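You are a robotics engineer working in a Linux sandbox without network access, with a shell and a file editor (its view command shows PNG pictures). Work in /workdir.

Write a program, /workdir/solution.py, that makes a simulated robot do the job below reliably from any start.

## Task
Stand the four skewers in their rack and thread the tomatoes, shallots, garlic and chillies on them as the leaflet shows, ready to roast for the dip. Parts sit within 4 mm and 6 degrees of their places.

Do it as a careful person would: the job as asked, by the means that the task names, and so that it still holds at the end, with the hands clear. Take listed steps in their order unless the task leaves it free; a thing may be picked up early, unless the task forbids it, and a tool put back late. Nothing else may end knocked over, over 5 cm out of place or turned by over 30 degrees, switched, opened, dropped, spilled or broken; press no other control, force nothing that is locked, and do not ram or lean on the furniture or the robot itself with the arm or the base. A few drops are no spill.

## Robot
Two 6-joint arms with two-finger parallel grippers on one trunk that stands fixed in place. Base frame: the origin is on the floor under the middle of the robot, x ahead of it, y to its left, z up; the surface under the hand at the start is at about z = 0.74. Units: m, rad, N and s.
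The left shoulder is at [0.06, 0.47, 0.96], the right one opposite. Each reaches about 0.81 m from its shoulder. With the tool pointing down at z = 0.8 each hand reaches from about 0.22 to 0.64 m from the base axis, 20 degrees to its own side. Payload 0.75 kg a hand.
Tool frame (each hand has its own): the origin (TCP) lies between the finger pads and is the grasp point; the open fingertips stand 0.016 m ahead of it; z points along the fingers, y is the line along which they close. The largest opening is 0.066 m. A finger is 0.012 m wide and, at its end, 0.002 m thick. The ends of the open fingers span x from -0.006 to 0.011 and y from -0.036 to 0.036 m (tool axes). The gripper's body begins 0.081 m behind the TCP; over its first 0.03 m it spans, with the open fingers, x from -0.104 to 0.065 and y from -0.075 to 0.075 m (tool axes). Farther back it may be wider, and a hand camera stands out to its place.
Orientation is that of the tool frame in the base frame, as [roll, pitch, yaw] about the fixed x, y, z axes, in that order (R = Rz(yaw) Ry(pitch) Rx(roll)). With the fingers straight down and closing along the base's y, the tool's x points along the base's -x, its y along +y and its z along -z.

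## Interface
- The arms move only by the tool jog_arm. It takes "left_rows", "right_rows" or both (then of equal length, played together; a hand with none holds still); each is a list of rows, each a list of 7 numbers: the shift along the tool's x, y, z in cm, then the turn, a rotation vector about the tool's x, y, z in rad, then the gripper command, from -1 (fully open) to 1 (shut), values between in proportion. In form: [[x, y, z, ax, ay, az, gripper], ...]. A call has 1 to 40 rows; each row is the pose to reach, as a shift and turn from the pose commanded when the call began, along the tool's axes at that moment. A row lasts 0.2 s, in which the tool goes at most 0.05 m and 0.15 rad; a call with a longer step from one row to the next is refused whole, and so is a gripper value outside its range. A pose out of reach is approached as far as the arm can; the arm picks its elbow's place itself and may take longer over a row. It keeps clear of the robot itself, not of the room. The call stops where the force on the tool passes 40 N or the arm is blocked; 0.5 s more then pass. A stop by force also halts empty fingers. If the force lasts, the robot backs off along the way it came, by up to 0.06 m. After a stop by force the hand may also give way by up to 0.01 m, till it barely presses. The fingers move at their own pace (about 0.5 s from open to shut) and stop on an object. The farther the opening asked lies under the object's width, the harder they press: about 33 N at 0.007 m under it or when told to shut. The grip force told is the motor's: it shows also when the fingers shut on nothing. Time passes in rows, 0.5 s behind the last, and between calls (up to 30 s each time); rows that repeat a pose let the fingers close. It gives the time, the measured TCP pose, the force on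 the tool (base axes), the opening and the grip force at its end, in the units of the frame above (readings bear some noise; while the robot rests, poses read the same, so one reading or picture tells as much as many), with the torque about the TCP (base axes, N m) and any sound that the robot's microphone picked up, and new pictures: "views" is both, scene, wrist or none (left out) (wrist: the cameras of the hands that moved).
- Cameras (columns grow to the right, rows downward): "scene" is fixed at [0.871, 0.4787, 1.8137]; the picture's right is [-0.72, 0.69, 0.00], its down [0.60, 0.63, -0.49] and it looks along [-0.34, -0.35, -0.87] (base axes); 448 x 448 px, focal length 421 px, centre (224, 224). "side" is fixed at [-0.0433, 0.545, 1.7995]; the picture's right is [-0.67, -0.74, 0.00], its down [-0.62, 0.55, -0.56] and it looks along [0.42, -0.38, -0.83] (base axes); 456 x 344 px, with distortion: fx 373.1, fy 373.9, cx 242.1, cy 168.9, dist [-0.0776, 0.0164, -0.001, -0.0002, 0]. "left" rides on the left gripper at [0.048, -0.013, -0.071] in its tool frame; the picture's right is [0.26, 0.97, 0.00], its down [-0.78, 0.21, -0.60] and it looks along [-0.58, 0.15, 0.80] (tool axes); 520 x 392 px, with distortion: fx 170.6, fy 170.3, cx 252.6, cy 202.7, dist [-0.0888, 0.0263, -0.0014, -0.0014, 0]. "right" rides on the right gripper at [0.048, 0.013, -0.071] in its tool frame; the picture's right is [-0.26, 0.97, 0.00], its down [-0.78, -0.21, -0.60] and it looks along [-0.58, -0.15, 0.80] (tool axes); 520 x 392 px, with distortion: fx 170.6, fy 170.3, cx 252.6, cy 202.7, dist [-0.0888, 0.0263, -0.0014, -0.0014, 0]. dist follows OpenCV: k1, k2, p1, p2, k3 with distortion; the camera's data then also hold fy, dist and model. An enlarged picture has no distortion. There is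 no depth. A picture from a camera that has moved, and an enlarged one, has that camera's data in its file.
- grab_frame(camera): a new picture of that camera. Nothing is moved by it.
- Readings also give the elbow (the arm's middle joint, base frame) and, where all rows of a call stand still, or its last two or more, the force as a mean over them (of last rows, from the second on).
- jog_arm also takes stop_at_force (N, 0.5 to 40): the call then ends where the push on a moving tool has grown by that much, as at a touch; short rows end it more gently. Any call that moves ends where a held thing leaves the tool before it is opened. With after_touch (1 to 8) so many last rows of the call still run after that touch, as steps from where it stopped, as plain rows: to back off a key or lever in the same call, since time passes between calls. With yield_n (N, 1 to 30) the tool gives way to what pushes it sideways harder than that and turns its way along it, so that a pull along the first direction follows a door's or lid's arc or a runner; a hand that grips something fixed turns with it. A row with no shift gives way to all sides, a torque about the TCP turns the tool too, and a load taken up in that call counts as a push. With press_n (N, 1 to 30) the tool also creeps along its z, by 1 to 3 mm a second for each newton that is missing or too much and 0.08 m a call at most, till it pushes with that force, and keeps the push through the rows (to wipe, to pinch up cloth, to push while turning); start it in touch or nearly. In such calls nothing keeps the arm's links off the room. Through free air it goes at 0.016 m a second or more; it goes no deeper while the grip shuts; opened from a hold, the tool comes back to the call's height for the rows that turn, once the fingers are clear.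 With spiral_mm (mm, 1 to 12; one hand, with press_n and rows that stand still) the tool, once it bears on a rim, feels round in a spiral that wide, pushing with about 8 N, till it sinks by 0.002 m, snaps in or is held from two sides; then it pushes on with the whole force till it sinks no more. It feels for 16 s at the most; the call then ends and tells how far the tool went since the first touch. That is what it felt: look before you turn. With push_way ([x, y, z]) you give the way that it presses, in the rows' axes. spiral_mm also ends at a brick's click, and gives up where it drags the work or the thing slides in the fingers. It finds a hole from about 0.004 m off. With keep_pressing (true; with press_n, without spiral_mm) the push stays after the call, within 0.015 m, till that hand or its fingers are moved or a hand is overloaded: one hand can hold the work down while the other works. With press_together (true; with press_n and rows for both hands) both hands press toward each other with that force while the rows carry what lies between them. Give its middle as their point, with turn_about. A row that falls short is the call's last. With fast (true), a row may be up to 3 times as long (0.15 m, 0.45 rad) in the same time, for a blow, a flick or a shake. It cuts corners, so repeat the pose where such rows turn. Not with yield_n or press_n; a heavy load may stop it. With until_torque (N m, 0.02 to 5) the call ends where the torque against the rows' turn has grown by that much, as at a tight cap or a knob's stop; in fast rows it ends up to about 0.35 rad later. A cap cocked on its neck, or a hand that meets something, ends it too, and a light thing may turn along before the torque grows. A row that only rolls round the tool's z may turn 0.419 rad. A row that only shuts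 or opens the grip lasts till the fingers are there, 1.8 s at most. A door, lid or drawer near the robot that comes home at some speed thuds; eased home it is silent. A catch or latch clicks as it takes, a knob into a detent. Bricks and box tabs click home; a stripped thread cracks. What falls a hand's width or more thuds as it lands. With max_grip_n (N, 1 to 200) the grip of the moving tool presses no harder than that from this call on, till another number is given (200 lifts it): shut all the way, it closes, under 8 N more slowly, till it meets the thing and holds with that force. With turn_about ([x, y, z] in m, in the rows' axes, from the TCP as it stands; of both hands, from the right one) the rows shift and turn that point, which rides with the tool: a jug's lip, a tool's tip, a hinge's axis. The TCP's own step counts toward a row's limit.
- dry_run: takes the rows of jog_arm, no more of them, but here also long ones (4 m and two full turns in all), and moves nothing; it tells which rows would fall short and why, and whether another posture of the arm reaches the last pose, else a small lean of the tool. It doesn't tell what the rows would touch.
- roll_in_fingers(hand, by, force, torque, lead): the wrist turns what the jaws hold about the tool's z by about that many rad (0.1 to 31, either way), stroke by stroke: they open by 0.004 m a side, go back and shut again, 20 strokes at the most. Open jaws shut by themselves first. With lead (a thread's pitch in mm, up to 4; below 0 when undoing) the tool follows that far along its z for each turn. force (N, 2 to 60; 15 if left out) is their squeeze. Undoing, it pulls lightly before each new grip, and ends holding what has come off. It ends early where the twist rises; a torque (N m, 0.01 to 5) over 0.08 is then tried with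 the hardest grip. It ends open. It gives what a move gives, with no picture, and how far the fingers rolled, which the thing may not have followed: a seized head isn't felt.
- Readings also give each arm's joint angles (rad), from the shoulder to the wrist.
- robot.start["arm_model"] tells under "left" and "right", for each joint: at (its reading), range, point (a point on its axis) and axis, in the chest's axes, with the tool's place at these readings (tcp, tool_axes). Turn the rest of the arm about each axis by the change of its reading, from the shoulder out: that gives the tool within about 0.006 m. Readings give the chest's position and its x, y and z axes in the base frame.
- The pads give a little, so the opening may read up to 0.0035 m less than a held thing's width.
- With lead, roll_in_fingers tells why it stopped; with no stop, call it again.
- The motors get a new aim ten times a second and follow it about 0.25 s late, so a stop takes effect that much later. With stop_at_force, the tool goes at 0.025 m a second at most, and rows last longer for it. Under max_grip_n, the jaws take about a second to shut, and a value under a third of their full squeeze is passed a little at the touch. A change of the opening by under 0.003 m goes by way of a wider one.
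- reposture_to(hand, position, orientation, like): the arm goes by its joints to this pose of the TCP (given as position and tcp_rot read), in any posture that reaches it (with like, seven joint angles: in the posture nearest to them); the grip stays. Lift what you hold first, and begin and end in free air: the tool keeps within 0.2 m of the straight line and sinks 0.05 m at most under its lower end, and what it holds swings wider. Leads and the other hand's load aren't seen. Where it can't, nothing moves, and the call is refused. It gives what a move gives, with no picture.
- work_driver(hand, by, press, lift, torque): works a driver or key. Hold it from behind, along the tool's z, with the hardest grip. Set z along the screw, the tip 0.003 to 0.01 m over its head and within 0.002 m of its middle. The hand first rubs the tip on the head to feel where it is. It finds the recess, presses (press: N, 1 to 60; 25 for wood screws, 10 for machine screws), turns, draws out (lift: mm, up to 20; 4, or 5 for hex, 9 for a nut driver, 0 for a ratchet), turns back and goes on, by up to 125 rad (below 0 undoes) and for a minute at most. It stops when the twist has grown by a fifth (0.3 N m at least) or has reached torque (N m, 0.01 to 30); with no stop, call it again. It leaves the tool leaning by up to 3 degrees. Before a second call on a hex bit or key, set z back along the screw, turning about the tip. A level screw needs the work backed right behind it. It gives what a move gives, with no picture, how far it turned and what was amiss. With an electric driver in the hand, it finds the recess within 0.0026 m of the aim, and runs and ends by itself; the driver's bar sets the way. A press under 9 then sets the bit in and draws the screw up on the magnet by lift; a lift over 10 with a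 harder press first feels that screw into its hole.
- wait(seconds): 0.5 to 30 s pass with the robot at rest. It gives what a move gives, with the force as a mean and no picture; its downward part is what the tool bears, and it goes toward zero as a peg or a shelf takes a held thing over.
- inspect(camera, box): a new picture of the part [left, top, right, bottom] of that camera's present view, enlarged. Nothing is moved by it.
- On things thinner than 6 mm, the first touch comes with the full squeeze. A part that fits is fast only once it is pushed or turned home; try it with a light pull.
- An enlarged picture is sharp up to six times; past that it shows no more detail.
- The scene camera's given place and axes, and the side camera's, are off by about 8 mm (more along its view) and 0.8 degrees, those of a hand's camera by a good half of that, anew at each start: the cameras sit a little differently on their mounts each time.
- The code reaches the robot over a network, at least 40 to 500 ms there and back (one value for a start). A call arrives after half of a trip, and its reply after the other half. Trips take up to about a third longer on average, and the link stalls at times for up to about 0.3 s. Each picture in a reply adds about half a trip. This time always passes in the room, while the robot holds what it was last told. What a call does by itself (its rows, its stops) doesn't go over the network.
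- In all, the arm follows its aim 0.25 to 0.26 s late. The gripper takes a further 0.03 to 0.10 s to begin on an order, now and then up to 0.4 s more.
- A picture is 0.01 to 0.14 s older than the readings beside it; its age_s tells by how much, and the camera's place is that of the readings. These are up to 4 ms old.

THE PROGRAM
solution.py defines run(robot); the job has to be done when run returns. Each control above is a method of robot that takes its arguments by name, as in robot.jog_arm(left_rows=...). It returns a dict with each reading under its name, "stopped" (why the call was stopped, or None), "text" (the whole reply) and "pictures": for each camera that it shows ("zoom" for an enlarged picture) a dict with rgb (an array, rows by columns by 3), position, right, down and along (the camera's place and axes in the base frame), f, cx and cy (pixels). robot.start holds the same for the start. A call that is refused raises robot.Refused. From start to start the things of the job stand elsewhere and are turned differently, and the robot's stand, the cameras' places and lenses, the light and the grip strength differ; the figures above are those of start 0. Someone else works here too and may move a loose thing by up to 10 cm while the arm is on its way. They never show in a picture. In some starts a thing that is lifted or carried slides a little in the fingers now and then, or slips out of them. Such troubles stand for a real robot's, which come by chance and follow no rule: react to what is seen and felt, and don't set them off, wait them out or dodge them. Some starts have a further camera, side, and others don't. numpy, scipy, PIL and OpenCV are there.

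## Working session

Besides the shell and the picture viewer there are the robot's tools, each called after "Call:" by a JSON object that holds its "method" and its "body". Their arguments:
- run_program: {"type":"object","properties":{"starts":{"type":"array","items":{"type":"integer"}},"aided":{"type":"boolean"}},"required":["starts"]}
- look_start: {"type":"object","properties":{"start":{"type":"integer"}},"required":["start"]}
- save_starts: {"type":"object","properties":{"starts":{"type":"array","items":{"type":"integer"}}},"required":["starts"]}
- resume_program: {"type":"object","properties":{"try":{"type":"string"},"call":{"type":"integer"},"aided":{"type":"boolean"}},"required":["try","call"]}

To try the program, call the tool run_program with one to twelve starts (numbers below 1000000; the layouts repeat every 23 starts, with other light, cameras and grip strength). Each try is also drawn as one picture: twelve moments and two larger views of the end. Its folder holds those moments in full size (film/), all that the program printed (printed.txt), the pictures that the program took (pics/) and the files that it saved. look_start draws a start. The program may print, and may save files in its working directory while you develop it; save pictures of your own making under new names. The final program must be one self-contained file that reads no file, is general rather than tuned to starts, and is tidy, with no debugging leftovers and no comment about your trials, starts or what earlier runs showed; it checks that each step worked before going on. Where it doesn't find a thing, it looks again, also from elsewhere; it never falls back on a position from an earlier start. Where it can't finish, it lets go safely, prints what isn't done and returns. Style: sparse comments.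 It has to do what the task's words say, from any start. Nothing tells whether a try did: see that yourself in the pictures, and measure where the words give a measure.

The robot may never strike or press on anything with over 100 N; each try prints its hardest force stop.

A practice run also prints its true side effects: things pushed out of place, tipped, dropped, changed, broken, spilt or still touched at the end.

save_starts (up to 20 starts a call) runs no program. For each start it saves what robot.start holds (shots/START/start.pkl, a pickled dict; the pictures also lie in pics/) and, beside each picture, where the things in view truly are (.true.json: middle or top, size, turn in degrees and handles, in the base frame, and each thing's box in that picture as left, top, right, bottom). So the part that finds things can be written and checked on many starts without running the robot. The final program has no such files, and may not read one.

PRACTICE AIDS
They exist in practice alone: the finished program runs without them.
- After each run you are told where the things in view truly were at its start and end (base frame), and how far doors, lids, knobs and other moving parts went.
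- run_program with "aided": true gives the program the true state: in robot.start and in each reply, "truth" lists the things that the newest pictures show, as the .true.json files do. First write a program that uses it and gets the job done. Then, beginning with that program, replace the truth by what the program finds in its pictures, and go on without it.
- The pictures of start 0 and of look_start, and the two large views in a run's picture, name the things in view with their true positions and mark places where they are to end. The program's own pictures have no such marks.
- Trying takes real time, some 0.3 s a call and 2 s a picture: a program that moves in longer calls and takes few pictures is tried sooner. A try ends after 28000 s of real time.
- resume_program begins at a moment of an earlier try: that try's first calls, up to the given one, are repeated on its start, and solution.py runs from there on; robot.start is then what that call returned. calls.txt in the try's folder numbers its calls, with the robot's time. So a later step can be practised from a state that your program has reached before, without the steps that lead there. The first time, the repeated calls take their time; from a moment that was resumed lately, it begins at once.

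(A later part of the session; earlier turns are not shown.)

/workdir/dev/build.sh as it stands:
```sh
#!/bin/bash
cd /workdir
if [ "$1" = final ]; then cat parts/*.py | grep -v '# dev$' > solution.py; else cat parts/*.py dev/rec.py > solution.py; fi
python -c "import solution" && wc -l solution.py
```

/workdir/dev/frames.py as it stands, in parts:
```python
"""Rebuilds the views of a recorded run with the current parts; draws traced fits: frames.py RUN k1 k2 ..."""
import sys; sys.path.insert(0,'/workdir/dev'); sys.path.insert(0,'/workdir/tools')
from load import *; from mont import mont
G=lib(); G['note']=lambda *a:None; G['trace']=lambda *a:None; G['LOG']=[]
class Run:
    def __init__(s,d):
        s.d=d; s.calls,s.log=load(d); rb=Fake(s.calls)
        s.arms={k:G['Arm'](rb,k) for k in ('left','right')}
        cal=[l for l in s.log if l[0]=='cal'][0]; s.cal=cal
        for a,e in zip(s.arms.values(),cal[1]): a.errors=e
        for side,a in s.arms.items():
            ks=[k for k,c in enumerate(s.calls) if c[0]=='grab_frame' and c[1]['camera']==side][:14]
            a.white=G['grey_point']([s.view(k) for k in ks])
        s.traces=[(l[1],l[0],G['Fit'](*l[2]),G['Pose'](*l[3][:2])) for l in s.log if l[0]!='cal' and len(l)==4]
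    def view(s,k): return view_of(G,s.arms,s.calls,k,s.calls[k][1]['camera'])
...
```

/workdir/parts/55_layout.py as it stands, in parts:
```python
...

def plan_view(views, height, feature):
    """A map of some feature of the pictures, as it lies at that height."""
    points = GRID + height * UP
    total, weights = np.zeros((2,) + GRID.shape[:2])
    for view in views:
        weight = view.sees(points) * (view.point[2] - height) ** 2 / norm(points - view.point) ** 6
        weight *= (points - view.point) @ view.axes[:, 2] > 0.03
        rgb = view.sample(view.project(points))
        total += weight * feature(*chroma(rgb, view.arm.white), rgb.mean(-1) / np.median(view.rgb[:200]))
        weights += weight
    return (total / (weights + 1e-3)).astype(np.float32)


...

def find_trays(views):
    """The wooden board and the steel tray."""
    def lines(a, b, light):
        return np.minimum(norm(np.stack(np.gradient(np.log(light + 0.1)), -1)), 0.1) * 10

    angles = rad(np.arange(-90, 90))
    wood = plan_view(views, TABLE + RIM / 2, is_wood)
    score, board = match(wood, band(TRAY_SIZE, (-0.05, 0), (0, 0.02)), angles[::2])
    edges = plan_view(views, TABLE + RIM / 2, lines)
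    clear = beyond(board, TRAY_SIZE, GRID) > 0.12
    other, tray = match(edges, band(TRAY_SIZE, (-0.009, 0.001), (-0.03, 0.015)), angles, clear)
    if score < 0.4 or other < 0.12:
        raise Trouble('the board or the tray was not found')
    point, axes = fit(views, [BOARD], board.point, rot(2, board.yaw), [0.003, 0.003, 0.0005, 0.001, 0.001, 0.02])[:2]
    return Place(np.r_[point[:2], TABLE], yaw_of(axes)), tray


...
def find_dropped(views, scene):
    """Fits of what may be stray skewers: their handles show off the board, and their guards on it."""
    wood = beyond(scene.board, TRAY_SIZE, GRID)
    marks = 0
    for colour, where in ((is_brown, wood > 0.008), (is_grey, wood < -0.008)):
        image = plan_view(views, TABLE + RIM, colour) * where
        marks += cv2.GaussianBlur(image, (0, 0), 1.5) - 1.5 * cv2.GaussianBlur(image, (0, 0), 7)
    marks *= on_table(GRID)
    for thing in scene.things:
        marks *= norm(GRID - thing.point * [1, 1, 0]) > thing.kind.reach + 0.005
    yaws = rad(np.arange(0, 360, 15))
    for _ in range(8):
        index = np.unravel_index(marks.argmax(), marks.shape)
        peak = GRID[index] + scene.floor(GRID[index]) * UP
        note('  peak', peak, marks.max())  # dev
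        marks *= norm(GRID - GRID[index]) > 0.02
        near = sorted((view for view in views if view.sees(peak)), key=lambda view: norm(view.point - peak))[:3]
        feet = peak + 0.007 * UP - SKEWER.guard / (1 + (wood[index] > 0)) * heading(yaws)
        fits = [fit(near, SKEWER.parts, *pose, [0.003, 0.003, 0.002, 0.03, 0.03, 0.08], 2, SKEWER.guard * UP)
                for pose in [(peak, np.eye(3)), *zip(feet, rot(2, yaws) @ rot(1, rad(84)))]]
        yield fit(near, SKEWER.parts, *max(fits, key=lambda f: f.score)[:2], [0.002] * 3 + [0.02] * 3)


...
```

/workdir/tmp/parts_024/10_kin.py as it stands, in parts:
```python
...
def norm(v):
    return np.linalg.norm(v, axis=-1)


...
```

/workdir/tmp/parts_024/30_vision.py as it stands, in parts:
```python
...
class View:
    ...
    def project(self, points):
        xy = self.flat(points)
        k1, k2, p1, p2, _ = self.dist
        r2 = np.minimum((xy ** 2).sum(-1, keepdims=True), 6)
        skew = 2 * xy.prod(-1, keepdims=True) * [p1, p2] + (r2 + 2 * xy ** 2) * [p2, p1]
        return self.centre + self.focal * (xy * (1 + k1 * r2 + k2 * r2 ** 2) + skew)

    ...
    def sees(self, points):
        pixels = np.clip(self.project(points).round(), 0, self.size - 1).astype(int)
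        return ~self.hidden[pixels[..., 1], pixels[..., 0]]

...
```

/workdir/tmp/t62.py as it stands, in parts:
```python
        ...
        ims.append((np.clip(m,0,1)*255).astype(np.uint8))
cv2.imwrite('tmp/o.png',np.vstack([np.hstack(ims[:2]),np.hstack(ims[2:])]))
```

Call:
{"method": "run_program", "body": {"starts": [0,1,2,3,4,5,6,7], "aided": true}}

```text
start 0: the program ran to its end; ended at 809 s after 419 calls; force stops 0; side effects: none; picture: runs/025_start0/film.png
truly, at the start (base frame, m): skewer rack middle [0.518, 0.068, 0.756], turned 1.0 degrees; skewer middle [0.528, -0.174, 0.826], turned -93.0 degrees; skewer middle [0.526, -0.234, 0.826], turned -93.0 degrees; skewer middle [0.523, -0.294, 0.826], turned -93.0 degrees; skewer middle [0.52, -0.354, 0.826], turned -93.0 degrees; small tomato middle [0.356, 0.547, 0.756], turned 93.0 degrees; small tomato middle [0.615, 0.573, 0.756], turned -161.0 degrees; small tomato middle [0.583, 0.329, 0.761], turned 130.0 degrees; small tomato middle [0.472, 0.278, 0.761], turned -63.0 degrees; shallot middle [0.32, 0.465, 0.758], turned -168.0 degrees; shallot middle [0.337, 0.128, 0.753], turned 10.0 degrees; shallot middle [0.461, 0.433, 0.758], turned 179.0 degrees; shallot middle [0.308, 0.185, 0.753], turned -10.0 degrees; garlic clove middle [0.317, -0.044, 0.748], turned -136.0 degrees; garlic clove middle [0.669, 0.266, 0.748], turned -86.0 degrees; garlic clove middle [0.676, 0.403, 0.748], turned -43.0 degrees
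truly, at the end (base frame, m): skewer rack middle [0.405, 0.066, 0.756], turned 8.0 degrees; skewer middle [0.301, 0.051, 0.829], turned -72.0 degrees; skewer middle [0.531, -0.054, 0.755], turned -35.0 degrees; skewer middle [0.37, 0.061, 0.829], turned 69.0 degrees; skewer middle [0.509, 0.081, 0.829], turned -72.0 degrees; small tomato middle [0.356, 0.547, 0.756], turned 93.0 degrees; small tomato middle [0.615, 0.573, 0.756], turned -161.0 degrees; small tomato middle [0.583, 0.329, 0.761], turned 130.0 degrees; small tomato middle [0.472, 0.278, 0.761], turned -63.0 degrees; shallot middle [0.32, 0.465, 0.758], turned -168.0 degrees; shallot middle [0.337, 0.128, 0.753], turned 10.0 degrees; shallot middle [0.461, 0.433, 0.758], turned 179.0 degrees; shallot middle [0.308, 0.185, 0.753], turned -10.0 degrees; garlic clove middle [0.317, -0.044, 0.748], turned -136.0 degrees; garlic clove middle [0.669, 0.266, 0.748], turned -86.0 degrees; garlic clove middle [0.676, 0.403, 0.748], turned -43.0 degrees
Gave up: Trouble('no way to bring a skewer to its place')
Not done: 3 skewers
troubles 26

start 1: the program ran to its end; ended at 781 s after 353 calls; force stops 0; side effects: none; picture: runs/025_start1/film.png
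truly, at the start (base frame, m): skewer rack middle [0.502, 0.091, 0.756], turned -97.0 degrees; skewer middle [0.516, -0.118, 0.826], turned -90.0 degrees; skewer middle [0.517, -0.178, 0.826], turned -90.0 degrees; skewer middle [0.517, -0.238, 0.826], turned -90.0 degrees; skewer middle [0.518, -0.298, 0.826], turned -90.0 degrees; small tomato middle [0.515, 0.444, 0.761], turned -94.0 degrees; small tomato middle [0.53, 0.643, 0.756], turned 142.0 degrees; small tomato middle [0.655, 0.134, 0.756], turned 173.0 degrees; small tomato middle [0.696, 0.424, 0.756], turned 124.0 degrees; shallot middle [0.553, 0.275, 0.753], turned 21.0 degrees; shallot middle [0.333, 0.619, 0.753], turned -176.0 degrees; shallot middle [0.553, 0.58, 0.753], turned -33.0 degrees; shallot middle [0.346, 0.441, 0.758], turned -75.0 degrees; garlic clove middle [0.271, 0.44, 0.748], turned 35.0 degrees; garlic clove middle [0.396, 0.495, 0.753], turned 120.0 degrees; garlic clove middle [0.294, 0.12, 0.748], turned -23.0 degrees
truly, at the end (base frame, m): skewer rack middle [0.386, 0.048, 0.756], turned -141.0 degrees; skewer middle [0.359, 0.027, 0.829], turned -53.0 degrees; skewer middle [0.304, -0.018, 0.829], turned -80.0 degrees; skewer middle [0.413, 0.07, 0.829], turned -90.0 degrees; skewer middle [0.468, 0.115, 0.829], turned -73.0 degrees; small tomato middle [0.515, 0.444, 0.761], turned -94.0 degrees; small tomato middle [0.53, 0.643, 0.756], turned 142.0 degrees; small tomato middle [0.655, 0.134, 0.756], turned 173.0 degrees; small tomato middle [0.696, 0.424, 0.756], turned 124.0 degrees; shallot middle [0.553, 0.275, 0.753], turned 21.0 degrees; shallot middle [0.333, 0.619, 0.753], turned -176.0 degrees; shallot middle [0.553, 0.58, 0.753], turned -33.0 degrees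; shallot middle [0.346, 0.441, 0.758], turned -75.0 degrees; garlic clove middle [0.271, 0.44, 0.748], turned 35.0 degrees; garlic clove middle [0.396, 0.495, 0.753], turned 120.0 degrees; garlic clove middle [0.294, 0.12, 0.748], turned -23.0 degrees
Not done: 4 skewers
troubles 2

start 2: the program ran to its end; ended at 758 s after 370 calls; force stops 0; side effects: none; picture: runs/025_start2/film.png
truly, at the start (base frame, m): skewer rack middle [0.416, 0.027, 0.756], turned 166.0 degrees; skewer middle [0.533, -0.217, 0.826], turned -83.0 degrees; skewer middle [0.54, -0.276, 0.826], turned -83.0 degrees; skewer middle [0.548, -0.336, 0.826], turned -83.0 degrees; skewer middle [0.556, -0.395, 0.826], turned -83.0 degrees; small tomato middle [0.323, 0.49, 0.756], turned 49.0 degrees; small tomato middle [0.472, 0.532, 0.756], turned -79.0 degrees; small tomato middle [0.65, 0.159, 0.756], turned -69.0 degrees; small tomato middle [0.332, 0.375, 0.761], turned 148.0 degrees; shallot middle [0.395, 0.206, 0.758], turned -8.0 degrees; shallot middle [0.432, 0.256, 0.758], turned 81.0 degrees; shallot middle [0.661, 0.487, 0.753], turned 152.0 degrees; shallot middle [0.482, 0.302, 0.758], turned -144.0 degrees; garlic clove middle [0.266, 0.318, 0.748], turned -17.0 degrees; garlic clove middle [0.268, 0.4, 0.748], turned -72.0 degrees; garlic clove middle [0.489, 0.379, 0.753], turned 132.0 degrees
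truly, at the end (base frame, m): skewer rack middle [0.417, 0.082, 0.756], turned -174.0 degrees; skewer middle [0.312, 0.072, 0.829], turned 9.0 degrees; skewer middle [0.382, 0.079, 0.829], turned 99.0 degrees; skewer middle [0.451, 0.086, 0.829], turned -25.0 degrees; skewer middle [0.495, -0.119, 0.758], turned -29.0 degrees; small tomato middle [0.323, 0.49, 0.756], turned 49.0 degrees; small tomato middle [0.472, 0.532, 0.756], turned -79.0 degrees; small tomato middle [0.65, 0.159, 0.756], turned -69.0 degrees; small tomato middle [0.332, 0.375, 0.761], turned 148.0 degrees; shallot middle [0.395, 0.206, 0.758], turned -8.0 degrees; shallot middle [0.432, 0.256, 0.758], turned 81.0 degrees; shallot middle [0.661, 0.487, 0.753], turned 152.0 degrees; shallot middle [0.482, 0.302, 0.758], turned -144.0 degrees; garlic clove middle [0.266, 0.318, 0.748], turned -17.0 degrees; garlic clove middle [0.268, 0.4, 0.748], turned -72.0 degrees; garlic clove middle [0.489, 0.379, 0.753], turned 132.0 degrees
Not done: 3 skewers
troubles 1

start 3: the program ran to its end; ended at 658 s after 347 calls; force stops 0; side effects: none; picture: runs/025_start3/film.png
truly, at the start (base frame, m): skewer rack middle [0.507, 0.032, 0.756], turned -90.0 degrees; skewer middle [0.519, -0.221, 0.826], turned -93.0 degrees; skewer middle [0.516, -0.281, 0.826], turned -93.0 degrees; skewer middle [0.513, -0.341, 0.826], turned -93.0 degrees; skewer middle [0.51, -0.401, 0.826], turned -93.0 degrees; small tomato middle [0.587, 0.385, 0.761], turned -38.0 degrees; small tomato middle [0.335, 0.344, 0.761], turned 33.0 degrees; small tomato middle [0.55, 0.262, 0.762], turned 116.0 degrees; small tomato middle [0.52, 0.52, 0.758], turned 45.0 degrees; shallot middle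 [0.429, 0.182, 0.753], turned -94.0 degrees; shallot middle [0.364, 0.185, 0.753], turned 5.0 degrees; shallot middle [0.721, 0.298, 0.753], turned 121.0 degrees; shallot middle [0.613, 0.068, 0.753], turned 122.0 degrees; garlic clove middle [0.332, 0.417, 0.753], turned 147.0 degrees; garlic clove middle [0.659, 0.455, 0.748], turned 177.0 degrees; garlic clove middle [0.416, 0.562, 0.748], turned 82.0 degrees
truly, at the end (base frame, m): skewer rack middle [0.398, 0.05, 0.756], turned -132.0 degrees; skewer middle [0.374, 0.023, 0.829], turned -91.0 degrees; skewer middle [0.421, 0.076, 0.829], turned -85.0 degrees; skewer middle [0.328, -0.029, 0.829], turned 51.0 degrees; skewer middle [0.468, 0.128, 0.829], turned 177.0 degrees; small tomato middle [0.587, 0.385, 0.761], turned -38.0 degrees; small tomato middle [0.335, 0.344, 0.761], turned 33.0 degrees; small tomato middle [0.55, 0.262, 0.762], turned 116.0 degrees; small tomato middle [0.52, 0.52, 0.758], turned 45.0 degrees; shallot middle [0.429, 0.182, 0.753], turned -94.0 degrees; shallot middle [0.364, 0.185, 0.753], turned 5.0 degrees; shallot middle [0.721, 0.298, 0.753], turned 121.0 degrees; shallot middle [0.613, 0.068, 0.753], turned 122.0 degrees; garlic clove middle [0.332, 0.417, 0.753], turned 147.0 degrees; garlic clove middle [0.659, 0.455, 0.748], turned 177.0 degrees; garlic clove middle [0.416, 0.562, 0.748], turned 82.0 degrees
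Not done: 4 skewers
troubles 3

start 4: the program ran to its end; ended at 640 s after 356 calls; force stops 0; side effects: none; picture: runs/025_start4/film.png
truly, at the start (base frame, m): skewer rack middle [0.474, 0.02, 0.756], turned -168.0 degrees; skewer middle [0.527, -0.18, 0.826], turned -90.0 degrees; skewer middle [0.527, -0.24, 0.826], turned -90.0 degrees; skewer middle [0.527, -0.3, 0.826], turned -90.0 degrees; skewer middle [0.527, -0.36, 0.826], turned -90.0 degrees; small tomato middle [0.402, 0.571, 0.756], turned 19.0 degrees; small tomato middle [0.545, 0.552, 0.756], turned 158.0 degrees; small tomato middle [0.43, 0.161, 0.756], turned 144.0 degrees; small tomato middle [0.727, 0.276, 0.756], turned 124.0 degrees; shallot middle [0.414, 0.422, 0.758], turned 48.0 degrees; shallot middle [0.477, 0.564, 0.753], turned -126.0 degrees; shallot middle [0.342, 0.146, 0.753], turned 155.0 degrees; shallot middle [0.619, 0.55, 0.753], turned -9.0 degrees; garlic clove middle [0.657, 0.131, 0.748], turned 101.0 degrees; garlic clove middle [0.359, 0.446, 0.753], turned -61.0 degrees; garlic clove middle [0.369, 0.287, 0.753], turned 73.0 degrees
truly, at the end (base frame, m): skewer rack middle [0.415, 0.052, 0.756], turned -159.0 degrees; skewer middle [0.448, 0.064, 0.829], turned -99.0 degrees; skewer middle [0.382, 0.039, 0.829], turned 9.0 degrees; skewer middle [0.317, 0.013, 0.829], turned -111.0 degrees; skewer middle [0.512, 0.09, 0.829], turned -68.0 degrees; small tomato middle [0.402, 0.571, 0.756], turned 19.0 degrees; small tomato middle [0.545, 0.552, 0.756], turned 158.0 degrees; small tomato middle [0.43, 0.161, 0.756], turned 144.0 degrees; small tomato middle [0.727, 0.276, 0.756], turned 124.0 degrees; shallot middle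 [0.414, 0.422, 0.758], turned 48.0 degrees; shallot middle [0.477, 0.564, 0.753], turned -126.0 degrees; shallot middle [0.342, 0.146, 0.753], turned 155.0 degrees; shallot middle [0.619, 0.55, 0.753], turned -9.0 degrees; garlic clove middle [0.657, 0.131, 0.748], turned 101.0 degrees; garlic clove middle [0.359, 0.446, 0.753], turned -61.0 degrees; garlic clove middle [0.369, 0.287, 0.753], turned 73.0 degrees
Not done: 4 skewers
troubles 2

start 5: the program ran to its end; ended at 871 s after 449 calls; force stops 0; side effects: none; picture: runs/025_start5/film.png
truly, at the start (base frame, m): skewer rack middle [0.561, 0.021, 0.756], turned 9.0 degrees; skewer middle [0.572, -0.119, 0.826], turned -87.0 degrees; skewer middle [0.576, -0.179, 0.826], turned -87.0 degrees; skewer middle [0.579, -0.239, 0.826], turned -87.0 degrees; skewer middle [0.582, -0.298, 0.826], turned -87.0 degrees; small tomato middle [0.361, 0.248, 0.756], turned -7.0 degrees; small tomato middle [0.583, 0.581, 0.756], turned 70.0 degrees; small tomato middle [0.756, 0.346, 0.756], turned -88.0 degrees; small tomato middle [0.369, 0.575, 0.756], turned -114.0 degrees; shallot middle [0.524, 0.183, 0.753], turned -162.0 degrees; shallot middle [0.364, 0.179, 0.753], turned 171.0 degrees; shallot middle [0.667, 0.153, 0.753], turned -114.0 degrees; shallot middle [0.659, 0.331, 0.758], turned -3.0 degrees; garlic clove middle [0.468, 0.335, 0.753], turned 78.0 degrees; garlic clove middle [0.424, 0.179, 0.748], turned -140.0 degrees; garlic clove middle [0.444, 0.414, 0.753], turned 78.0 degrees
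truly, at the end (base frame, m): skewer rack middle [0.46, 0.044, 0.756], turned 25.0 degrees; skewer middle [0.428, 0.03, 0.829], turned -31.0 degrees; skewer middle [0.364, 0.0, 0.829], turned 1.0 degrees; skewer middle [0.555, 0.087, 0.829], turned -43.0 degrees; skewer middle [0.564, -0.084, 0.76], turned 103.0 degrees; small tomato middle [0.361, 0.248, 0.756], turned -7.0 degrees; small tomato middle [0.583, 0.581, 0.756], turned 70.0 degrees; small tomato middle [0.756, 0.346, 0.756], turned -88.0 degrees; small tomato middle [0.369, 0.575, 0.756], turned -114.0 degrees; shallot middle [0.524, 0.183, 0.753], turned -162.0 degrees; shallot middle [0.364, 0.179, 0.753], turned 171.0 degrees; shallot middle [0.667, 0.153, 0.753], turned -114.0 degrees; shallot middle [0.659, 0.331, 0.758], turned -3.0 degrees; garlic clove middle [0.468, 0.335, 0.753], turned 78.0 degrees; garlic clove middle [0.424, 0.179, 0.748], turned -140.0 degrees; garlic clove middle [0.444, 0.414, 0.753], turned 78.0 degrees
Not done: 3 skewers
troubles 2

start 6: the program ran to its end; ended at 757 s after 380 calls; force stops 0; side effects: sk skewer0 on the floor; picture: runs/025_start6/film.png
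truly, at the start (base frame, m): skewer rack middle [0.542, 0.049, 0.756], turned -92.0 degrees; skewer middle [0.587, -0.195, 0.826], turned -91.0 degrees; skewer middle [0.586, -0.255, 0.826], turned -91.0 degrees; skewer middle [0.584, -0.315, 0.826], turned -91.0 degrees; skewer middle [0.583, -0.375, 0.826], turned -91.0 degrees; small tomato middle [0.544, 0.459, 0.761], turned 153.0 degrees; small tomato middle [0.602, 0.591, 0.756], turned 1.0 degrees; small tomato middle [0.627, 0.454, 0.761], turned -132.0 degrees; small tomato middle [0.687, 0.21, 0.756], turned -34.0 degrees; shallot middle [0.551, 0.371, 0.758], turned -88.0 degrees; shallot middle [0.655, 0.115, 0.753], turned 27.0 degrees; shallot middle [0.386, 0.1, 0.753], turned 69.0 degrees; shallot middle [0.531, 0.302, 0.758], turned 96.0 degrees; garlic clove middle [0.345, -0.02, 0.748], turned -114.0 degrees; garlic clove middle [0.447, 0.084, 0.748], turned -158.0 degrees; garlic clove middle [0.333, 0.125, 0.748], turned -132.0 degrees
truly, at the end (base frame, m): skewer rack middle [0.457, 0.019, 0.756], turned -121.0 degrees; skewer middle [0.25, -0.21, 0.015], turned -90.0 degrees; skewer middle [0.449, -0.404, 0.836], turned -50.0 degrees; skewer middle [0.478, -0.456, 0.832], turned -74.0 degrees; skewer middle [0.521, -0.52, 0.833], turned -51.0 degrees; small tomato middle [0.544, 0.459, 0.761], turned 153.0 degrees; small tomato middle [0.602, 0.591, 0.756], turned 1.0 degrees; small tomato middle [0.627, 0.454, 0.761], turned -132.0 degrees; small tomato middle [0.687, 0.21, 0.756], turned -34.0 degrees; shallot middle [0.551, 0.371, 0.758], turned -88.0 degrees; shallot middle [0.655, 0.115, 0.753], turned 27.0 degrees; shallot middle [0.386, 0.1, 0.753], turned 69.0 degrees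; shallot middle [0.531, 0.302, 0.758], turned 96.0 degrees; garlic clove middle [0.318, -0.017, 0.748], turned -138.0 degrees; garlic clove middle [0.431, 0.087, 0.748], turned -137.0 degrees; garlic clove middle [0.333, 0.125, 0.748], turned -132.0 degrees
Gave up: BadHold('the skewer does not sit well in the fingers')
Not done: 0 skewers
troubles 26

start 7: the program ran to its end; ended at 791 s after 381 calls; force stops 0; side effects: none; picture: runs/025_start7/film.png
truly, at the start (base frame, m): skewer rack middle [0.475, 0.12, 0.756], turned -173.0 degrees; skewer middle [0.582, -0.11, 0.826], turned -90.0 degrees; skewer middle [0.582, -0.17, 0.826], turned -90.0 degrees; skewer middle [0.582, -0.23, 0.826], turned -90.0 degrees; skewer middle [0.582, -0.29, 0.826], turned -90.0 degrees; small tomato middle [0.486, 0.599, 0.756], turned -3.0 degrees; small tomato middle [0.36, 0.496, 0.761], turned 26.0 degrees; small tomato middle [0.316, 0.425, 0.756], turned 165.0 degrees; small tomato middle [0.696, 0.3, 0.757], turned -129.0 degrees; shallot middle [0.633, 0.354, 0.758], turned 4.0 degrees; shallot middle [0.647, 0.422, 0.758], turned 88.0 degrees; shallot middle [0.544, 0.253, 0.753], turned -132.0 degrees; shallot middle [0.61, 0.256, 0.753], turned -92.0 degrees; garlic clove middle [0.442, 0.272, 0.748], turned 2.0 degrees; garlic clove middle [0.756, 0.616, 0.748], turned 75.0 degrees; garlic clove middle [0.575, 0.386, 0.753], turned -62.0 degrees
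truly, at the end (base frame, m): skewer rack middle [0.469, 0.04, 0.756], turned -154.0 degrees; skewer middle [0.563, 0.087, 0.829], turned -46.0 degrees; skewer middle [0.438, 0.025, 0.829], turned -49.0 degrees; skewer middle [0.376, -0.007, 0.829], turned 119.0 degrees; skewer middle [0.675, -0.194, 0.757], turned -116.0 degrees; small tomato middle [0.486, 0.599, 0.756], turned -3.0 degrees; small tomato middle [0.36, 0.496, 0.761], turned 26.0 degrees; small tomato middle [0.316, 0.425, 0.756], turned 165.0 degrees; small tomato middle [0.696, 0.3, 0.757], turned -129.0 degrees; shallot middle [0.633, 0.354, 0.758], turned 4.0 degrees; shallot middle [0.647, 0.422, 0.758], turned 88.0 degrees; shallot middle [0.544, 0.253, 0.753], turned -132.0 degrees; shallot middle [0.61, 0.256, 0.753], turned -92.0 degrees; garlic clove middle [0.442, 0.272, 0.748], turned 2.0 degrees; garlic clove middle [0.756, 0.616, 0.748], turned 75.0 degrees; garlic clove middle [0.575, 0.386, 0.753], turned -62.0 degrees
Not done: 3 skewers
troubles 2
```

```bash
cd /workdir
dev/build.sh; grep -v "slot\|peak" runs/025_start6/log.txt | sed 's/  */ /g; s/0\.0\b/0/g' | cut -c1-165 | head -120 | awk 'NR>6' | head -75
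```

```text
2390 solution.py
74 ~spot chilli 0.01/88 (0 0.1) x1.000 [0.4 -0.1 0] [0 0 0]
74 TROUBLE a chilli is not where it was
78 found chilli [0.37 -0.0399 0.75]
78 drag cost 11.7
78 rack [0.54 0.0497 0.739] -92.4 [0.472 0.0068 0.739] -132.8 2
78 chilli [0.37 -0.0399 0.75] None left 10 indirect 0 4.6 60.5
81 ~spot chilli 0.92/89 (1.0 1.0) x1.004 [2.4 0.9 -2.3] [0 0 37.5]
81 drag cost 11.7
81 rack [0.54 0.0497 0.739] -92.4 [0.472 0.0068 0.739] -132.8 2
81 chilli [0.372 -0.0389 0.748] None right 12.0 indirect 0 5.9 146.2
84 ~spot chilli 0.92/89 (1.0 1.0) x1.006 [0.3 0.2 0] [0 0.1 -0.1]
86 ~spot chilli 0.90/90 (1.0 1.0) x0.998 [0.7 0 0] [0 -0.1 -0.1]
90 shut -0.211 15.6 17.7 [0.224 0.0597 -0.412]
91 ~grasp chilli 0.86/70 (1.0 1.0) x0.992 [0.3 -0.2 0] [-0.9 -1.0 0.6]
94 ~load chilli 0.82/70 (1.0 0.8) x0.993 [0.1 0.2 -0.3] [-1.0 -0.9 -0.5]
98 drag cost 10.2
98 rack [0.54 0.0497 0.739] -92.4 [0.472 0.0068 0.739] -132.8 1
98 chilli [0.42 -0.065 0.747] None left 28.1 indirect 0 5.2 161.0
103 ~spot chilli 0.96/89 (1.0 1.0) x1.004 [-0.8 -0.6 1.0] [0.3 0.1 -0.2]
105 ~spot chilli 0.94/83 (1.0 1.0) x1.007 [0.7 0.2 0.2] [0.1 0 0.2]
109 shut 0.97 15.2 17.7 [1.4 -1.0 3.3]
110 ~grasp chilli 0.89/50 (0.8 1.0) x1.025 [0.2 -3.3 1.0] [1.1 0.1 0.3]
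113 ~load chilli 0.98/51 (1.0 0.9) x1.029 [0.5 -0.3 -0.8] [1.5 -1.2 -0.5]
117 drag cost 8.7
117 rack [0.54 0.0497 0.739] -92.4 [0.472 0.0068 0.739] -132.8 0
121 ~rack 0.80/312 (0.9 0.8) x1.000 [0.6 0.7 -0.3] [0.2 0 0]
125 rack grip right [0.106 0.000192 0.032] 28.9
127 drawn [0 0.3 1.7]
133 ~rack 0.86/525 (1.0 0.8) x1.000 [0 0 -0.2] [0.2 -0.1 0]
133 drag cost 3.1
133 skewer [0.584 -0.194 0.744] 0 right 49.9 direct 0 1.4 286.9
135 ~spot skewer 0.81/117 (0.6 1.0) x1.000 [0.6 1.3 -0.4] [0.3 0.3 0] | vs true [-2 2 -1] yaw 0 tilt 0/0
139 shut -0.481 2.7 5.5 [-0.377 0.321 -0.281]
141 DROP skewer [0.583 -0.191 0.788]
144 ~rack 0.17/173 (0.5 0.1) x1.000 [0.4 3.0 0.1] [0 0 -0.3]
144 TROUBLE the rack is not where it was
149 TROUBLE the rack was not found
210 ~dropped skewer 0.53/377 (0.5 0.5) x1.000 [0 0 0] [0 0 0]
210 ~dropped skewer 0.40/354 (0.4 0.4) x1.000 [0 0 0] [0 0 0]
210 ~dropped skewer 0.36/347 (0.5 0.1) x1.000 [0 0 0] [0 0 0]
210 ~dropped skewer 0.47/423 (0.4 0.1) x1.000 [0 0 0] [0 0 0]
210 ~dropped skewer 0.41/388 (0.4 0.3) x1.000 [0 0 0] [0 0 0]
210 ~dropped skewer 0.42/394 (0.5 0.2) x1.000 [0 0 0] [0 0 0]
210 ~dropped skewer 0.35/379 (0.4 0.3) x1.000 [0 0 0] [0 0 0]
210 ~dropped skewer 0.38/420 (0.4 0.3) x1.000 [0 0 0] [0 0 0]
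210 stock [3, 4, 4, 4, 3] [0.3 0.3 0.5 0.6 0.7 0.9 2.5 2.8 2.8 3.2 3.3 3.7 3.8 3.9 3.9 4.0 4.0 4.0 4.0 4.0 4.0]
212 ~rack 0.87/150 (0.9 1.0) x1.000 [0 -0.4 -1.0] [0.5 -0.1 -0.1]
215 ~rack 0.91/137 (1.0 0.9) x1.000 [-0.5 0.5 0.3] [0.3 0.1 -0.2]
216 ~load skewer 0.19/78 (0.1 0.4) x1.000 [0.9 -0.6 -6.4] [0.3 4.7 -0.3]
216 TROUBLE the skewer does not sit well in the fingers
219 ~rack 0.90/176 (1.0 1.0) x1.000 [0.6 -0.1 0.9] [0.4 -0.1 0.1]
222 ~rack 0.94/146 (1.0 1.0) x1.000 [-0.4 0.1 -1.0] [0.3 0.1 0]
223 ~load skewer 0.25/75 (0.2 0.4) x1.000 [-3.3 -0.3 3.7] [0.1 -3.6 -0.1]
223 TROUBLE the skewer does not sit well in the fingers
226 ~rack 0.93/194 (0.9 0.8) x1.000 [0.6 1.6 0.6] [0.5 -0.1 -0.1]
229 ~rack 0.94/140 (1.0 0.9) x1.000 [-0.4 -1.3 -0.6] [0.4 0 0.1]
230 ~load skewer 0.23/73 (0.1 0.5) x1.000 [-2.2 -0.2 4.4] [0.1 -4.5 -0.1]
230 TROUBLE the skewer does not sit well in the fingers
233 ~rack 0.88/143 (1.0 0.9) x1.000 [0.3 -0.3 -0.1] [0.5 -0.1 0.1]
236 ~rack 0.92/143 (1.0 0.9) x1.000 [-0.4 -0.1 -0.1] [0.4 0.1 -0.1]
237 ~load skewer 0.24/78 (0.1 0.5) x0.999 [-6.2 -1.0 -4.1] [0.2 1.2 -0.3]
237 TROUBLE the skewer does not sit well in the fingers
240 ~rack 0.87/148 (1.0 0.9) x1.000 [0.8 -0.2 0] [0.5 -0.1 0.1]
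243 ~rack 0.90/146 (1.0 0.9) x1.000 [-0.8 0.3 0.2] [0.3 0.1 0]
244 ~load skewer 0.23/57 (0 0.6) x1.000 [-36.5 0.4 22.2] [0 -30.2 0.1]
244 TROUBLE the skewer does not sit well in the fingers
247 ~rack 0.93/197 (0.9 0.9) x1.000 [0.4 1.3 0.2] [0.4 0 -0.2]
250 ~rack 0.95/144 (1.0 1.0) x1.000 [-0.1 -1.4 -0.5] [0.4 0 0.2]
251 ~load skewer 0.20/75 (0.1 0.4) x1.000 [-0.3 0 1.8] [0 -1.3 0]
251 TROUBLE the skewer does not sit well in the fingers
254 ~rack 0.88/150 (0.9 0.9) x1.000 [0.3 -0.1 0] [0.5 -0.1 0]
257 ~rack 0.93/152 (1.0 0.9) x1.000 [-0.5 0.3 0.3] [0.3 0.1 -0.1]
258 ~load skewer 0.19/72 (0 0.5) x1.000 [-17.8 0.1 9.4] [0 -10.7 0]
258 TROUBLE the skewer does not sit well in the fingers
261 ~rack 0.87/150 (1.0 1.0) x1.000 [0.5 -0.2 0.1] [0.5 -0.1 0.1]
```

```bash
cd /workdir && for s in 0 1 2 3 4 5 7; do echo "== $s"; grep "DROP\|TROUBLE\|dropped\|stock\|^[0-9]* skewer" runs/025_start$s/log.txt | grep -v "~dropped skewer 0\.[0-4]" | sed 's/  */ /g; s/0\.0\b/0/g; s/x1.000 \[0 0 0\] \[0 0 0\]//; s/\] \[[0-9. ]*\]$/]/' | uniq -c -f1| cut -c5-130 | head -24; done
```

```text
== 0
  1 70 stock [4, 4, 4, 4, 4]
  1 102 skewer [0.528 -0.174 0.745] 3 right 20.1 direct 0 0.594 122.1
  1 128 skewer [0.524 -0.235 0.745] 2 right 20.1 direct 0 0.594 215.7
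  1 136 DROP skewer [0.44 -0.0977 0.859]
  1 138 TROUBLE the right hand lost its load
  1 200 ~dropped skewer 0.53/409 (0.6 0.2) 
  1 200 ~dropped skewer 0.72/315 (1.0 0.6)  | vs true [-2 -2 1] yaw -0 tilt 84/84
  1 200 stock [3, 4, 4, 4, 4]
  1 200 skewer [0.522 -0.295 0.745] 2 right 20.2 direct 0 0.71 372.9
  1 223 skewer [0.519 -0.355 0.745] 0 right 42.0 direct 0 1.1 419.2
 14 248 TROUBLE no way to bring a skewer to its place
  1 336 ~dropped skewer 0.54/405 (1.0 0.4) 
  1 336 ~dropped skewer 0.67/311 (1.0 0.4) 
  1 336 stock [0, 4, 4, 4, 4]
  1 396 ~dropped skewer 0.66/359 (0.8 0.4) 
  1 396 ~dropped skewer 0.72/382 (0.9 0.6)  | vs true [-2 0 2] yaw -0 tilt 83/84
  1 396 stock [1, 4, 4, 4, 4]
 11 396 TROUBLE no way to bring a skewer to its place
== 1
  1 70 stock [4, 4, 4, 4, 4]
  1 101 skewer [0.516 -0.301 0.744] 0 right 41.9 direct 0 1.1 150.2
  1 110 DROP skewer [0.517 -0.302 0.892]
  1 112 TROUBLE the right hand lost its load
  1 174 stock [4, 4, 4, 4, 4]
  1 174 skewer [0.515 -0.3 0.744] 0 right 41.8 direct 0 1.1 397.8
  1 200 skewer [0.515 -0.241 0.744] 1 right 20 direct 0 0.594 451.5
  1 224 skewer [0.516 -0.18 0.745] 3 right 19.9 direct 0 0.594 493.2
  1 248 skewer [0.516 -0.12 0.745] 2 right 19.9 direct 0 0.653 531.9
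  1 257 DROP skewer [0.437 -0.0577 0.879]
  1 259 TROUBLE the right hand lost its load
  1 321 stock [1, 4, 4, 4, 4]
  1 321 skewer [0.436 -0.0567 0.745] 2 left 19.9 direct 0 0.634 643.2
== 2
  1 70 stock [4, 4, 4, 4, 4]
  1 86 skewer [0.539 -0.209 0.747] 3 right 20.2 direct 0 0.594 122.9
  1 113 skewer [0.564 -0.387 0.745] 2 right 27.9 direct 0 0.738 194.2
  1 124 DROP skewer [0.503 -0.226 0.886]
  1 126 TROUBLE the right hand lost its load
  1 188 ~dropped skewer 0.51/413 (0.5 0.5) 
  1 188 stock [2, 4, 4, 4, 4]
  1 188 skewer [0.547 -0.268 0.745] 2 right 28.0 direct 0 0.74 355.5
  1 218 skewer [0.556 -0.327 0.745] 1 right 35.2 direct 0 0.983 414.5
  1 307 ~dropped skewer 0.65/379 (0.7 0.5) 
  1 307 stock [0, 4, 4, 4, 4]
  1 367 ~dropped skewer 0.51/411 (0.5 0.4) 
  1 367 stock [0, 4, 4, 4, 4]
== 3
  1 70 stock [4, 4, 4, 4, 4]
  1 84 skewer [0.513 -0.404 0.745] 0 right 42.1 direct 0 1.3 142.8
  1 110 skewer [0.517 -0.344 0.745] 1 right 28.0 direct 0 0.738 186.1
  1 119 DROP skewer [0.438 -0.135 0.94]
  1 121 TROUBLE the right hand lost its load
  1 183 ~dropped skewer 0.86/382 (1.0 0.7)  | vs true [ 6 -2 1] yaw -0 tilt 84/84
  1 183 stock [3, 4, 4, 4, 4]
  1 183 skewer [0.52 -0.284 0.745] 1 right 28.1 direct 0 0.738 343.6
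  1 210 skewer [0.524 -0.224 0.745] 2 right 20.3 direct 0 0.594 388.0
  1 236 skewer [0.468 -0.0574 0.748] 3 left 34.1 direct 0 20.6 291.1
  1 245 DROP skewer [0.303 -0.0415 0.908]
  1 247 TROUBLE the left hand lost its load
  1 308 ~dropped skewer 0.68/257 (0.7 0.4)  | vs true [ 9 1 -14] yaw -0 tilt 85/84
  1 308 stock [1, 4, 4, 4, 4]
  1 308 skewer [0.308 0.00622 0.748] 3 right 35.7 direct 0 2.8 577.7
  1 314 TROUBLE the fingers missed the skewer
  1 316 skewer [0.305 0.00832 0.749] 3 right 44.7 direct 0 5.4 608.1
== 4
  1 70 stock [4, 4, 4, 4, 4]
  1 103 skewer [0.531 -0.363 0.745] 0 right 42.2 direct 0 1.1 178.7
  1 129 skewer [0.531 -0.302 0.744] 3 right 20 direct 0 0.594 213.6
  1 137 DROP skewer [0.343 -0.0745 0.941]
  1 139 TROUBLE the right hand lost its load
  1 201 ~dropped skewer 0.55/401 (0.5 0.1) 
  1 201 ~dropped skewer 0.84/268 (0.8 0.9)  | vs true [ 4 -2 -1] yaw 0 tilt 0/0
  1 201 stock [3, 4, 4, 4, 4]
  1 201 skewer [0.343 -0.0728 0.739] 3 left 19.6 direct 0 0.594 301.7
  1 230 skewer [0.529 -0.242 0.745] 2 right 19.9 direct 0 0.594 370.3
  1 255 skewer [0.529 -0.182 0.745] 1 right 35.1 direct 0 1.1 439.6
  1 264 DROP skewer [0.496 -0.0856 0.903]
  1 266 TROUBLE the right hand lost its load
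  1 328 ~dropped skewer 0.88/347 (0.9 0.8)  | vs true [ 4 -3 1] yaw 0 tilt 0/0
  1 328 stock [1, 4, 4, 4, 4]
  1 328 skewer [0.496 -0.0855 0.741] 1 left 41.9 direct 0 1.1 528.7
== 5
  1 70 stock [4, 4, 4, 4, 4]
  1 101 skewer [0.579 -0.241 0.745] 0 right 49.9 direct 0 1.4 115.0
  1 127 skewer [0.582 -0.301 0.745] 3 right 19.9 direct 0 0.594 203.1
  1 135 DROP skewer [0.399 -0.0995 0.883]
  1 137 TROUBLE the right hand lost its load
  1 199 ~dropped skewer 0.70/429 (0.6 0.7)  | vs true [ 2 -3 -2] yaw 0 tilt 84/84
  1 199 stock [3, 4, 4, 4, 4]
  1 199 skewer [0.575 -0.182 0.744] 3 right 19.9 direct 0 0.594 341.4
  1 228 skewer [0.572 -0.122 0.744] 2 right 27.6 direct 0 0.738 382.6
  1 254 skewer [0.427 -0.119 0.75] 1 right 35.6 direct 0 2.8 414.5
  1 262 DROP skewer [0.435 -0.123 0.838]
  1 264 TROUBLE the right hand lost its load
  1 326 ~dropped skewer 0.58/352 (0.4 0.8) 
  1 326 ~dropped skewer 0.52/261 (0.4 0.7) 
  1 326 stock [0, 4, 4, 4, 4]
  1 386 ~dropped skewer 0.63/400 (0.5 0.7) 
  1 386 ~dropped skewer 0.50/387 (0.7 0.3) 
  1 386 ~dropped skewer 0.60/377 (0.8 0.1) 
  1 386 ~dropped skewer 0.80/355 (0.5 1.0) 
  1 386 ~dropped skewer 0.50/388 (0.7 0.1) 
  1 386 stock [0, 4, 4, 4, 4]
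  1 446 ~dropped skewer 0.68/376 (0.7 0.7) 
  1 446 stock [0, 4, 4, 4, 4]
== 7
  1 70 stock [4, 4, 4, 4, 4]
  1 85 skewer [0.584 -0.293 0.746] 0 right 50.2 direct 0 1.8 132.2
  1 94 DROP skewer [0.564 -0.214 0.941]
  1 96 TROUBLE the right hand lost its load
  1 158 ~dropped skewer 0.50/423 (0.4 0.5) 
  1 158 ~dropped skewer 0.51/383 (0.6 0.3) 
  1 158 ~dropped skewer 0.51/333 (0.5 0.4) 
  1 158 stock [3, 4, 4, 4, 4]
  1 158 skewer [0.584 -0.233 0.746] 3 right 19.9 direct 0 0.595 322.2
  1 190 skewer [0.586 -0.114 0.745] 0 right 49.9 direct 0 1.8 384.1
  1 213 TROUBLE the skewer did not go in
  1 231 skewer [0.585 -0.174 0.746] 2 right 27.8 direct 0 0.738 440
  1 318 ~dropped skewer 0.69/311 (0.4 0.8) 
  1 318 ~dropped skewer 0.54/335 (0.6 0.5) 
  1 318 stock [0, 4, 4, 4, 4]
  1 378 ~dropped skewer 0.51/322 (0.5 0) 
  1 378 ~dropped skewer 0.57/376 (0.7 0.4) 
  1 378 ~dropped skewer 0.55/338 (0.4 0.7) 
  1 378 stock [0, 4, 4, 4, 4]
```

```bash
cd /workdir && cat > tmp/t63.py <<'EOF'
import sys,time; sys.path.insert(0,'/workdir/dev')
from frames import *
GR=G['GRID']; rows=[]
for d,end,p in (('025_start2',307,[0.495,-0.119]),('025_start5',386,[0.564,-0.084]),('025_start7',318,[0.675,-0.194])):
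    r=Run(d); ks=[k for k,c in enumerate(r.calls) if c[0]=='grab_frame' and k<=end][-29:]; vs=[r.view(k) for k in ks]
    board=G['find_trays'](vs)[0]; wood=G['beyond'](board,G['TRAY_SIZE'],GR)
    marks=0
    for colour,where in ((G['is_brown'],wood>0.008),(G['is_grey'],wood<-0.008)):
        image=G['plan_view'](vs,0.752,colour)*where
        marks+=cv2.GaussianBlur(image,(0,0),1.5)-1.5*cv2.GaussianBlur(image,(0,0),7)
    i,j=((np.array(p)-GR[0,0,:2])/0.003).astype(int); cut=lambda m:cv2.cvtColor(cv2.resize((np.clip(m[i-44:i+44,j-44:j+44],0,1)*255).astype(np.uint8),(264,264)),8)
    p=np.r_[p,0.755]; row=[]
    for v in sorted([v for v in vs if v.sees(p[None])[0]],key=lambda v:np.linalg.norm(v.point-p))[:2]:
        u=np.clip(v.project(p[None])[0].astype(int),[75,60],[445,332]); row.append(cv2.resize(v.rgb[u[1]-60:u[1]+60,u[0]-75:u[0]+75,::-1],None,fx=2.2,fy=2.2,interpolation=cv2.INTER_CUBIC))
    rows.append(np.hstack(row+[cut(image),cut(marks*3)]))
cv2.imwrite('tmp/o.png',np.vstack(rows))
EOF
python tmp/t63.py; grep -h "~load skewer" runs/022_*/log.txt runs/024_*/log.txt | sed 's/.*x[01]\.[0-9]* \[//; s/\].*//' | awk '{d=sqrt($1*$1+$2*$2+$3*$3); if(d>4) printf "%.1f ", d}'
```

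```text
14.3 4.5 5.5 6.7 
```

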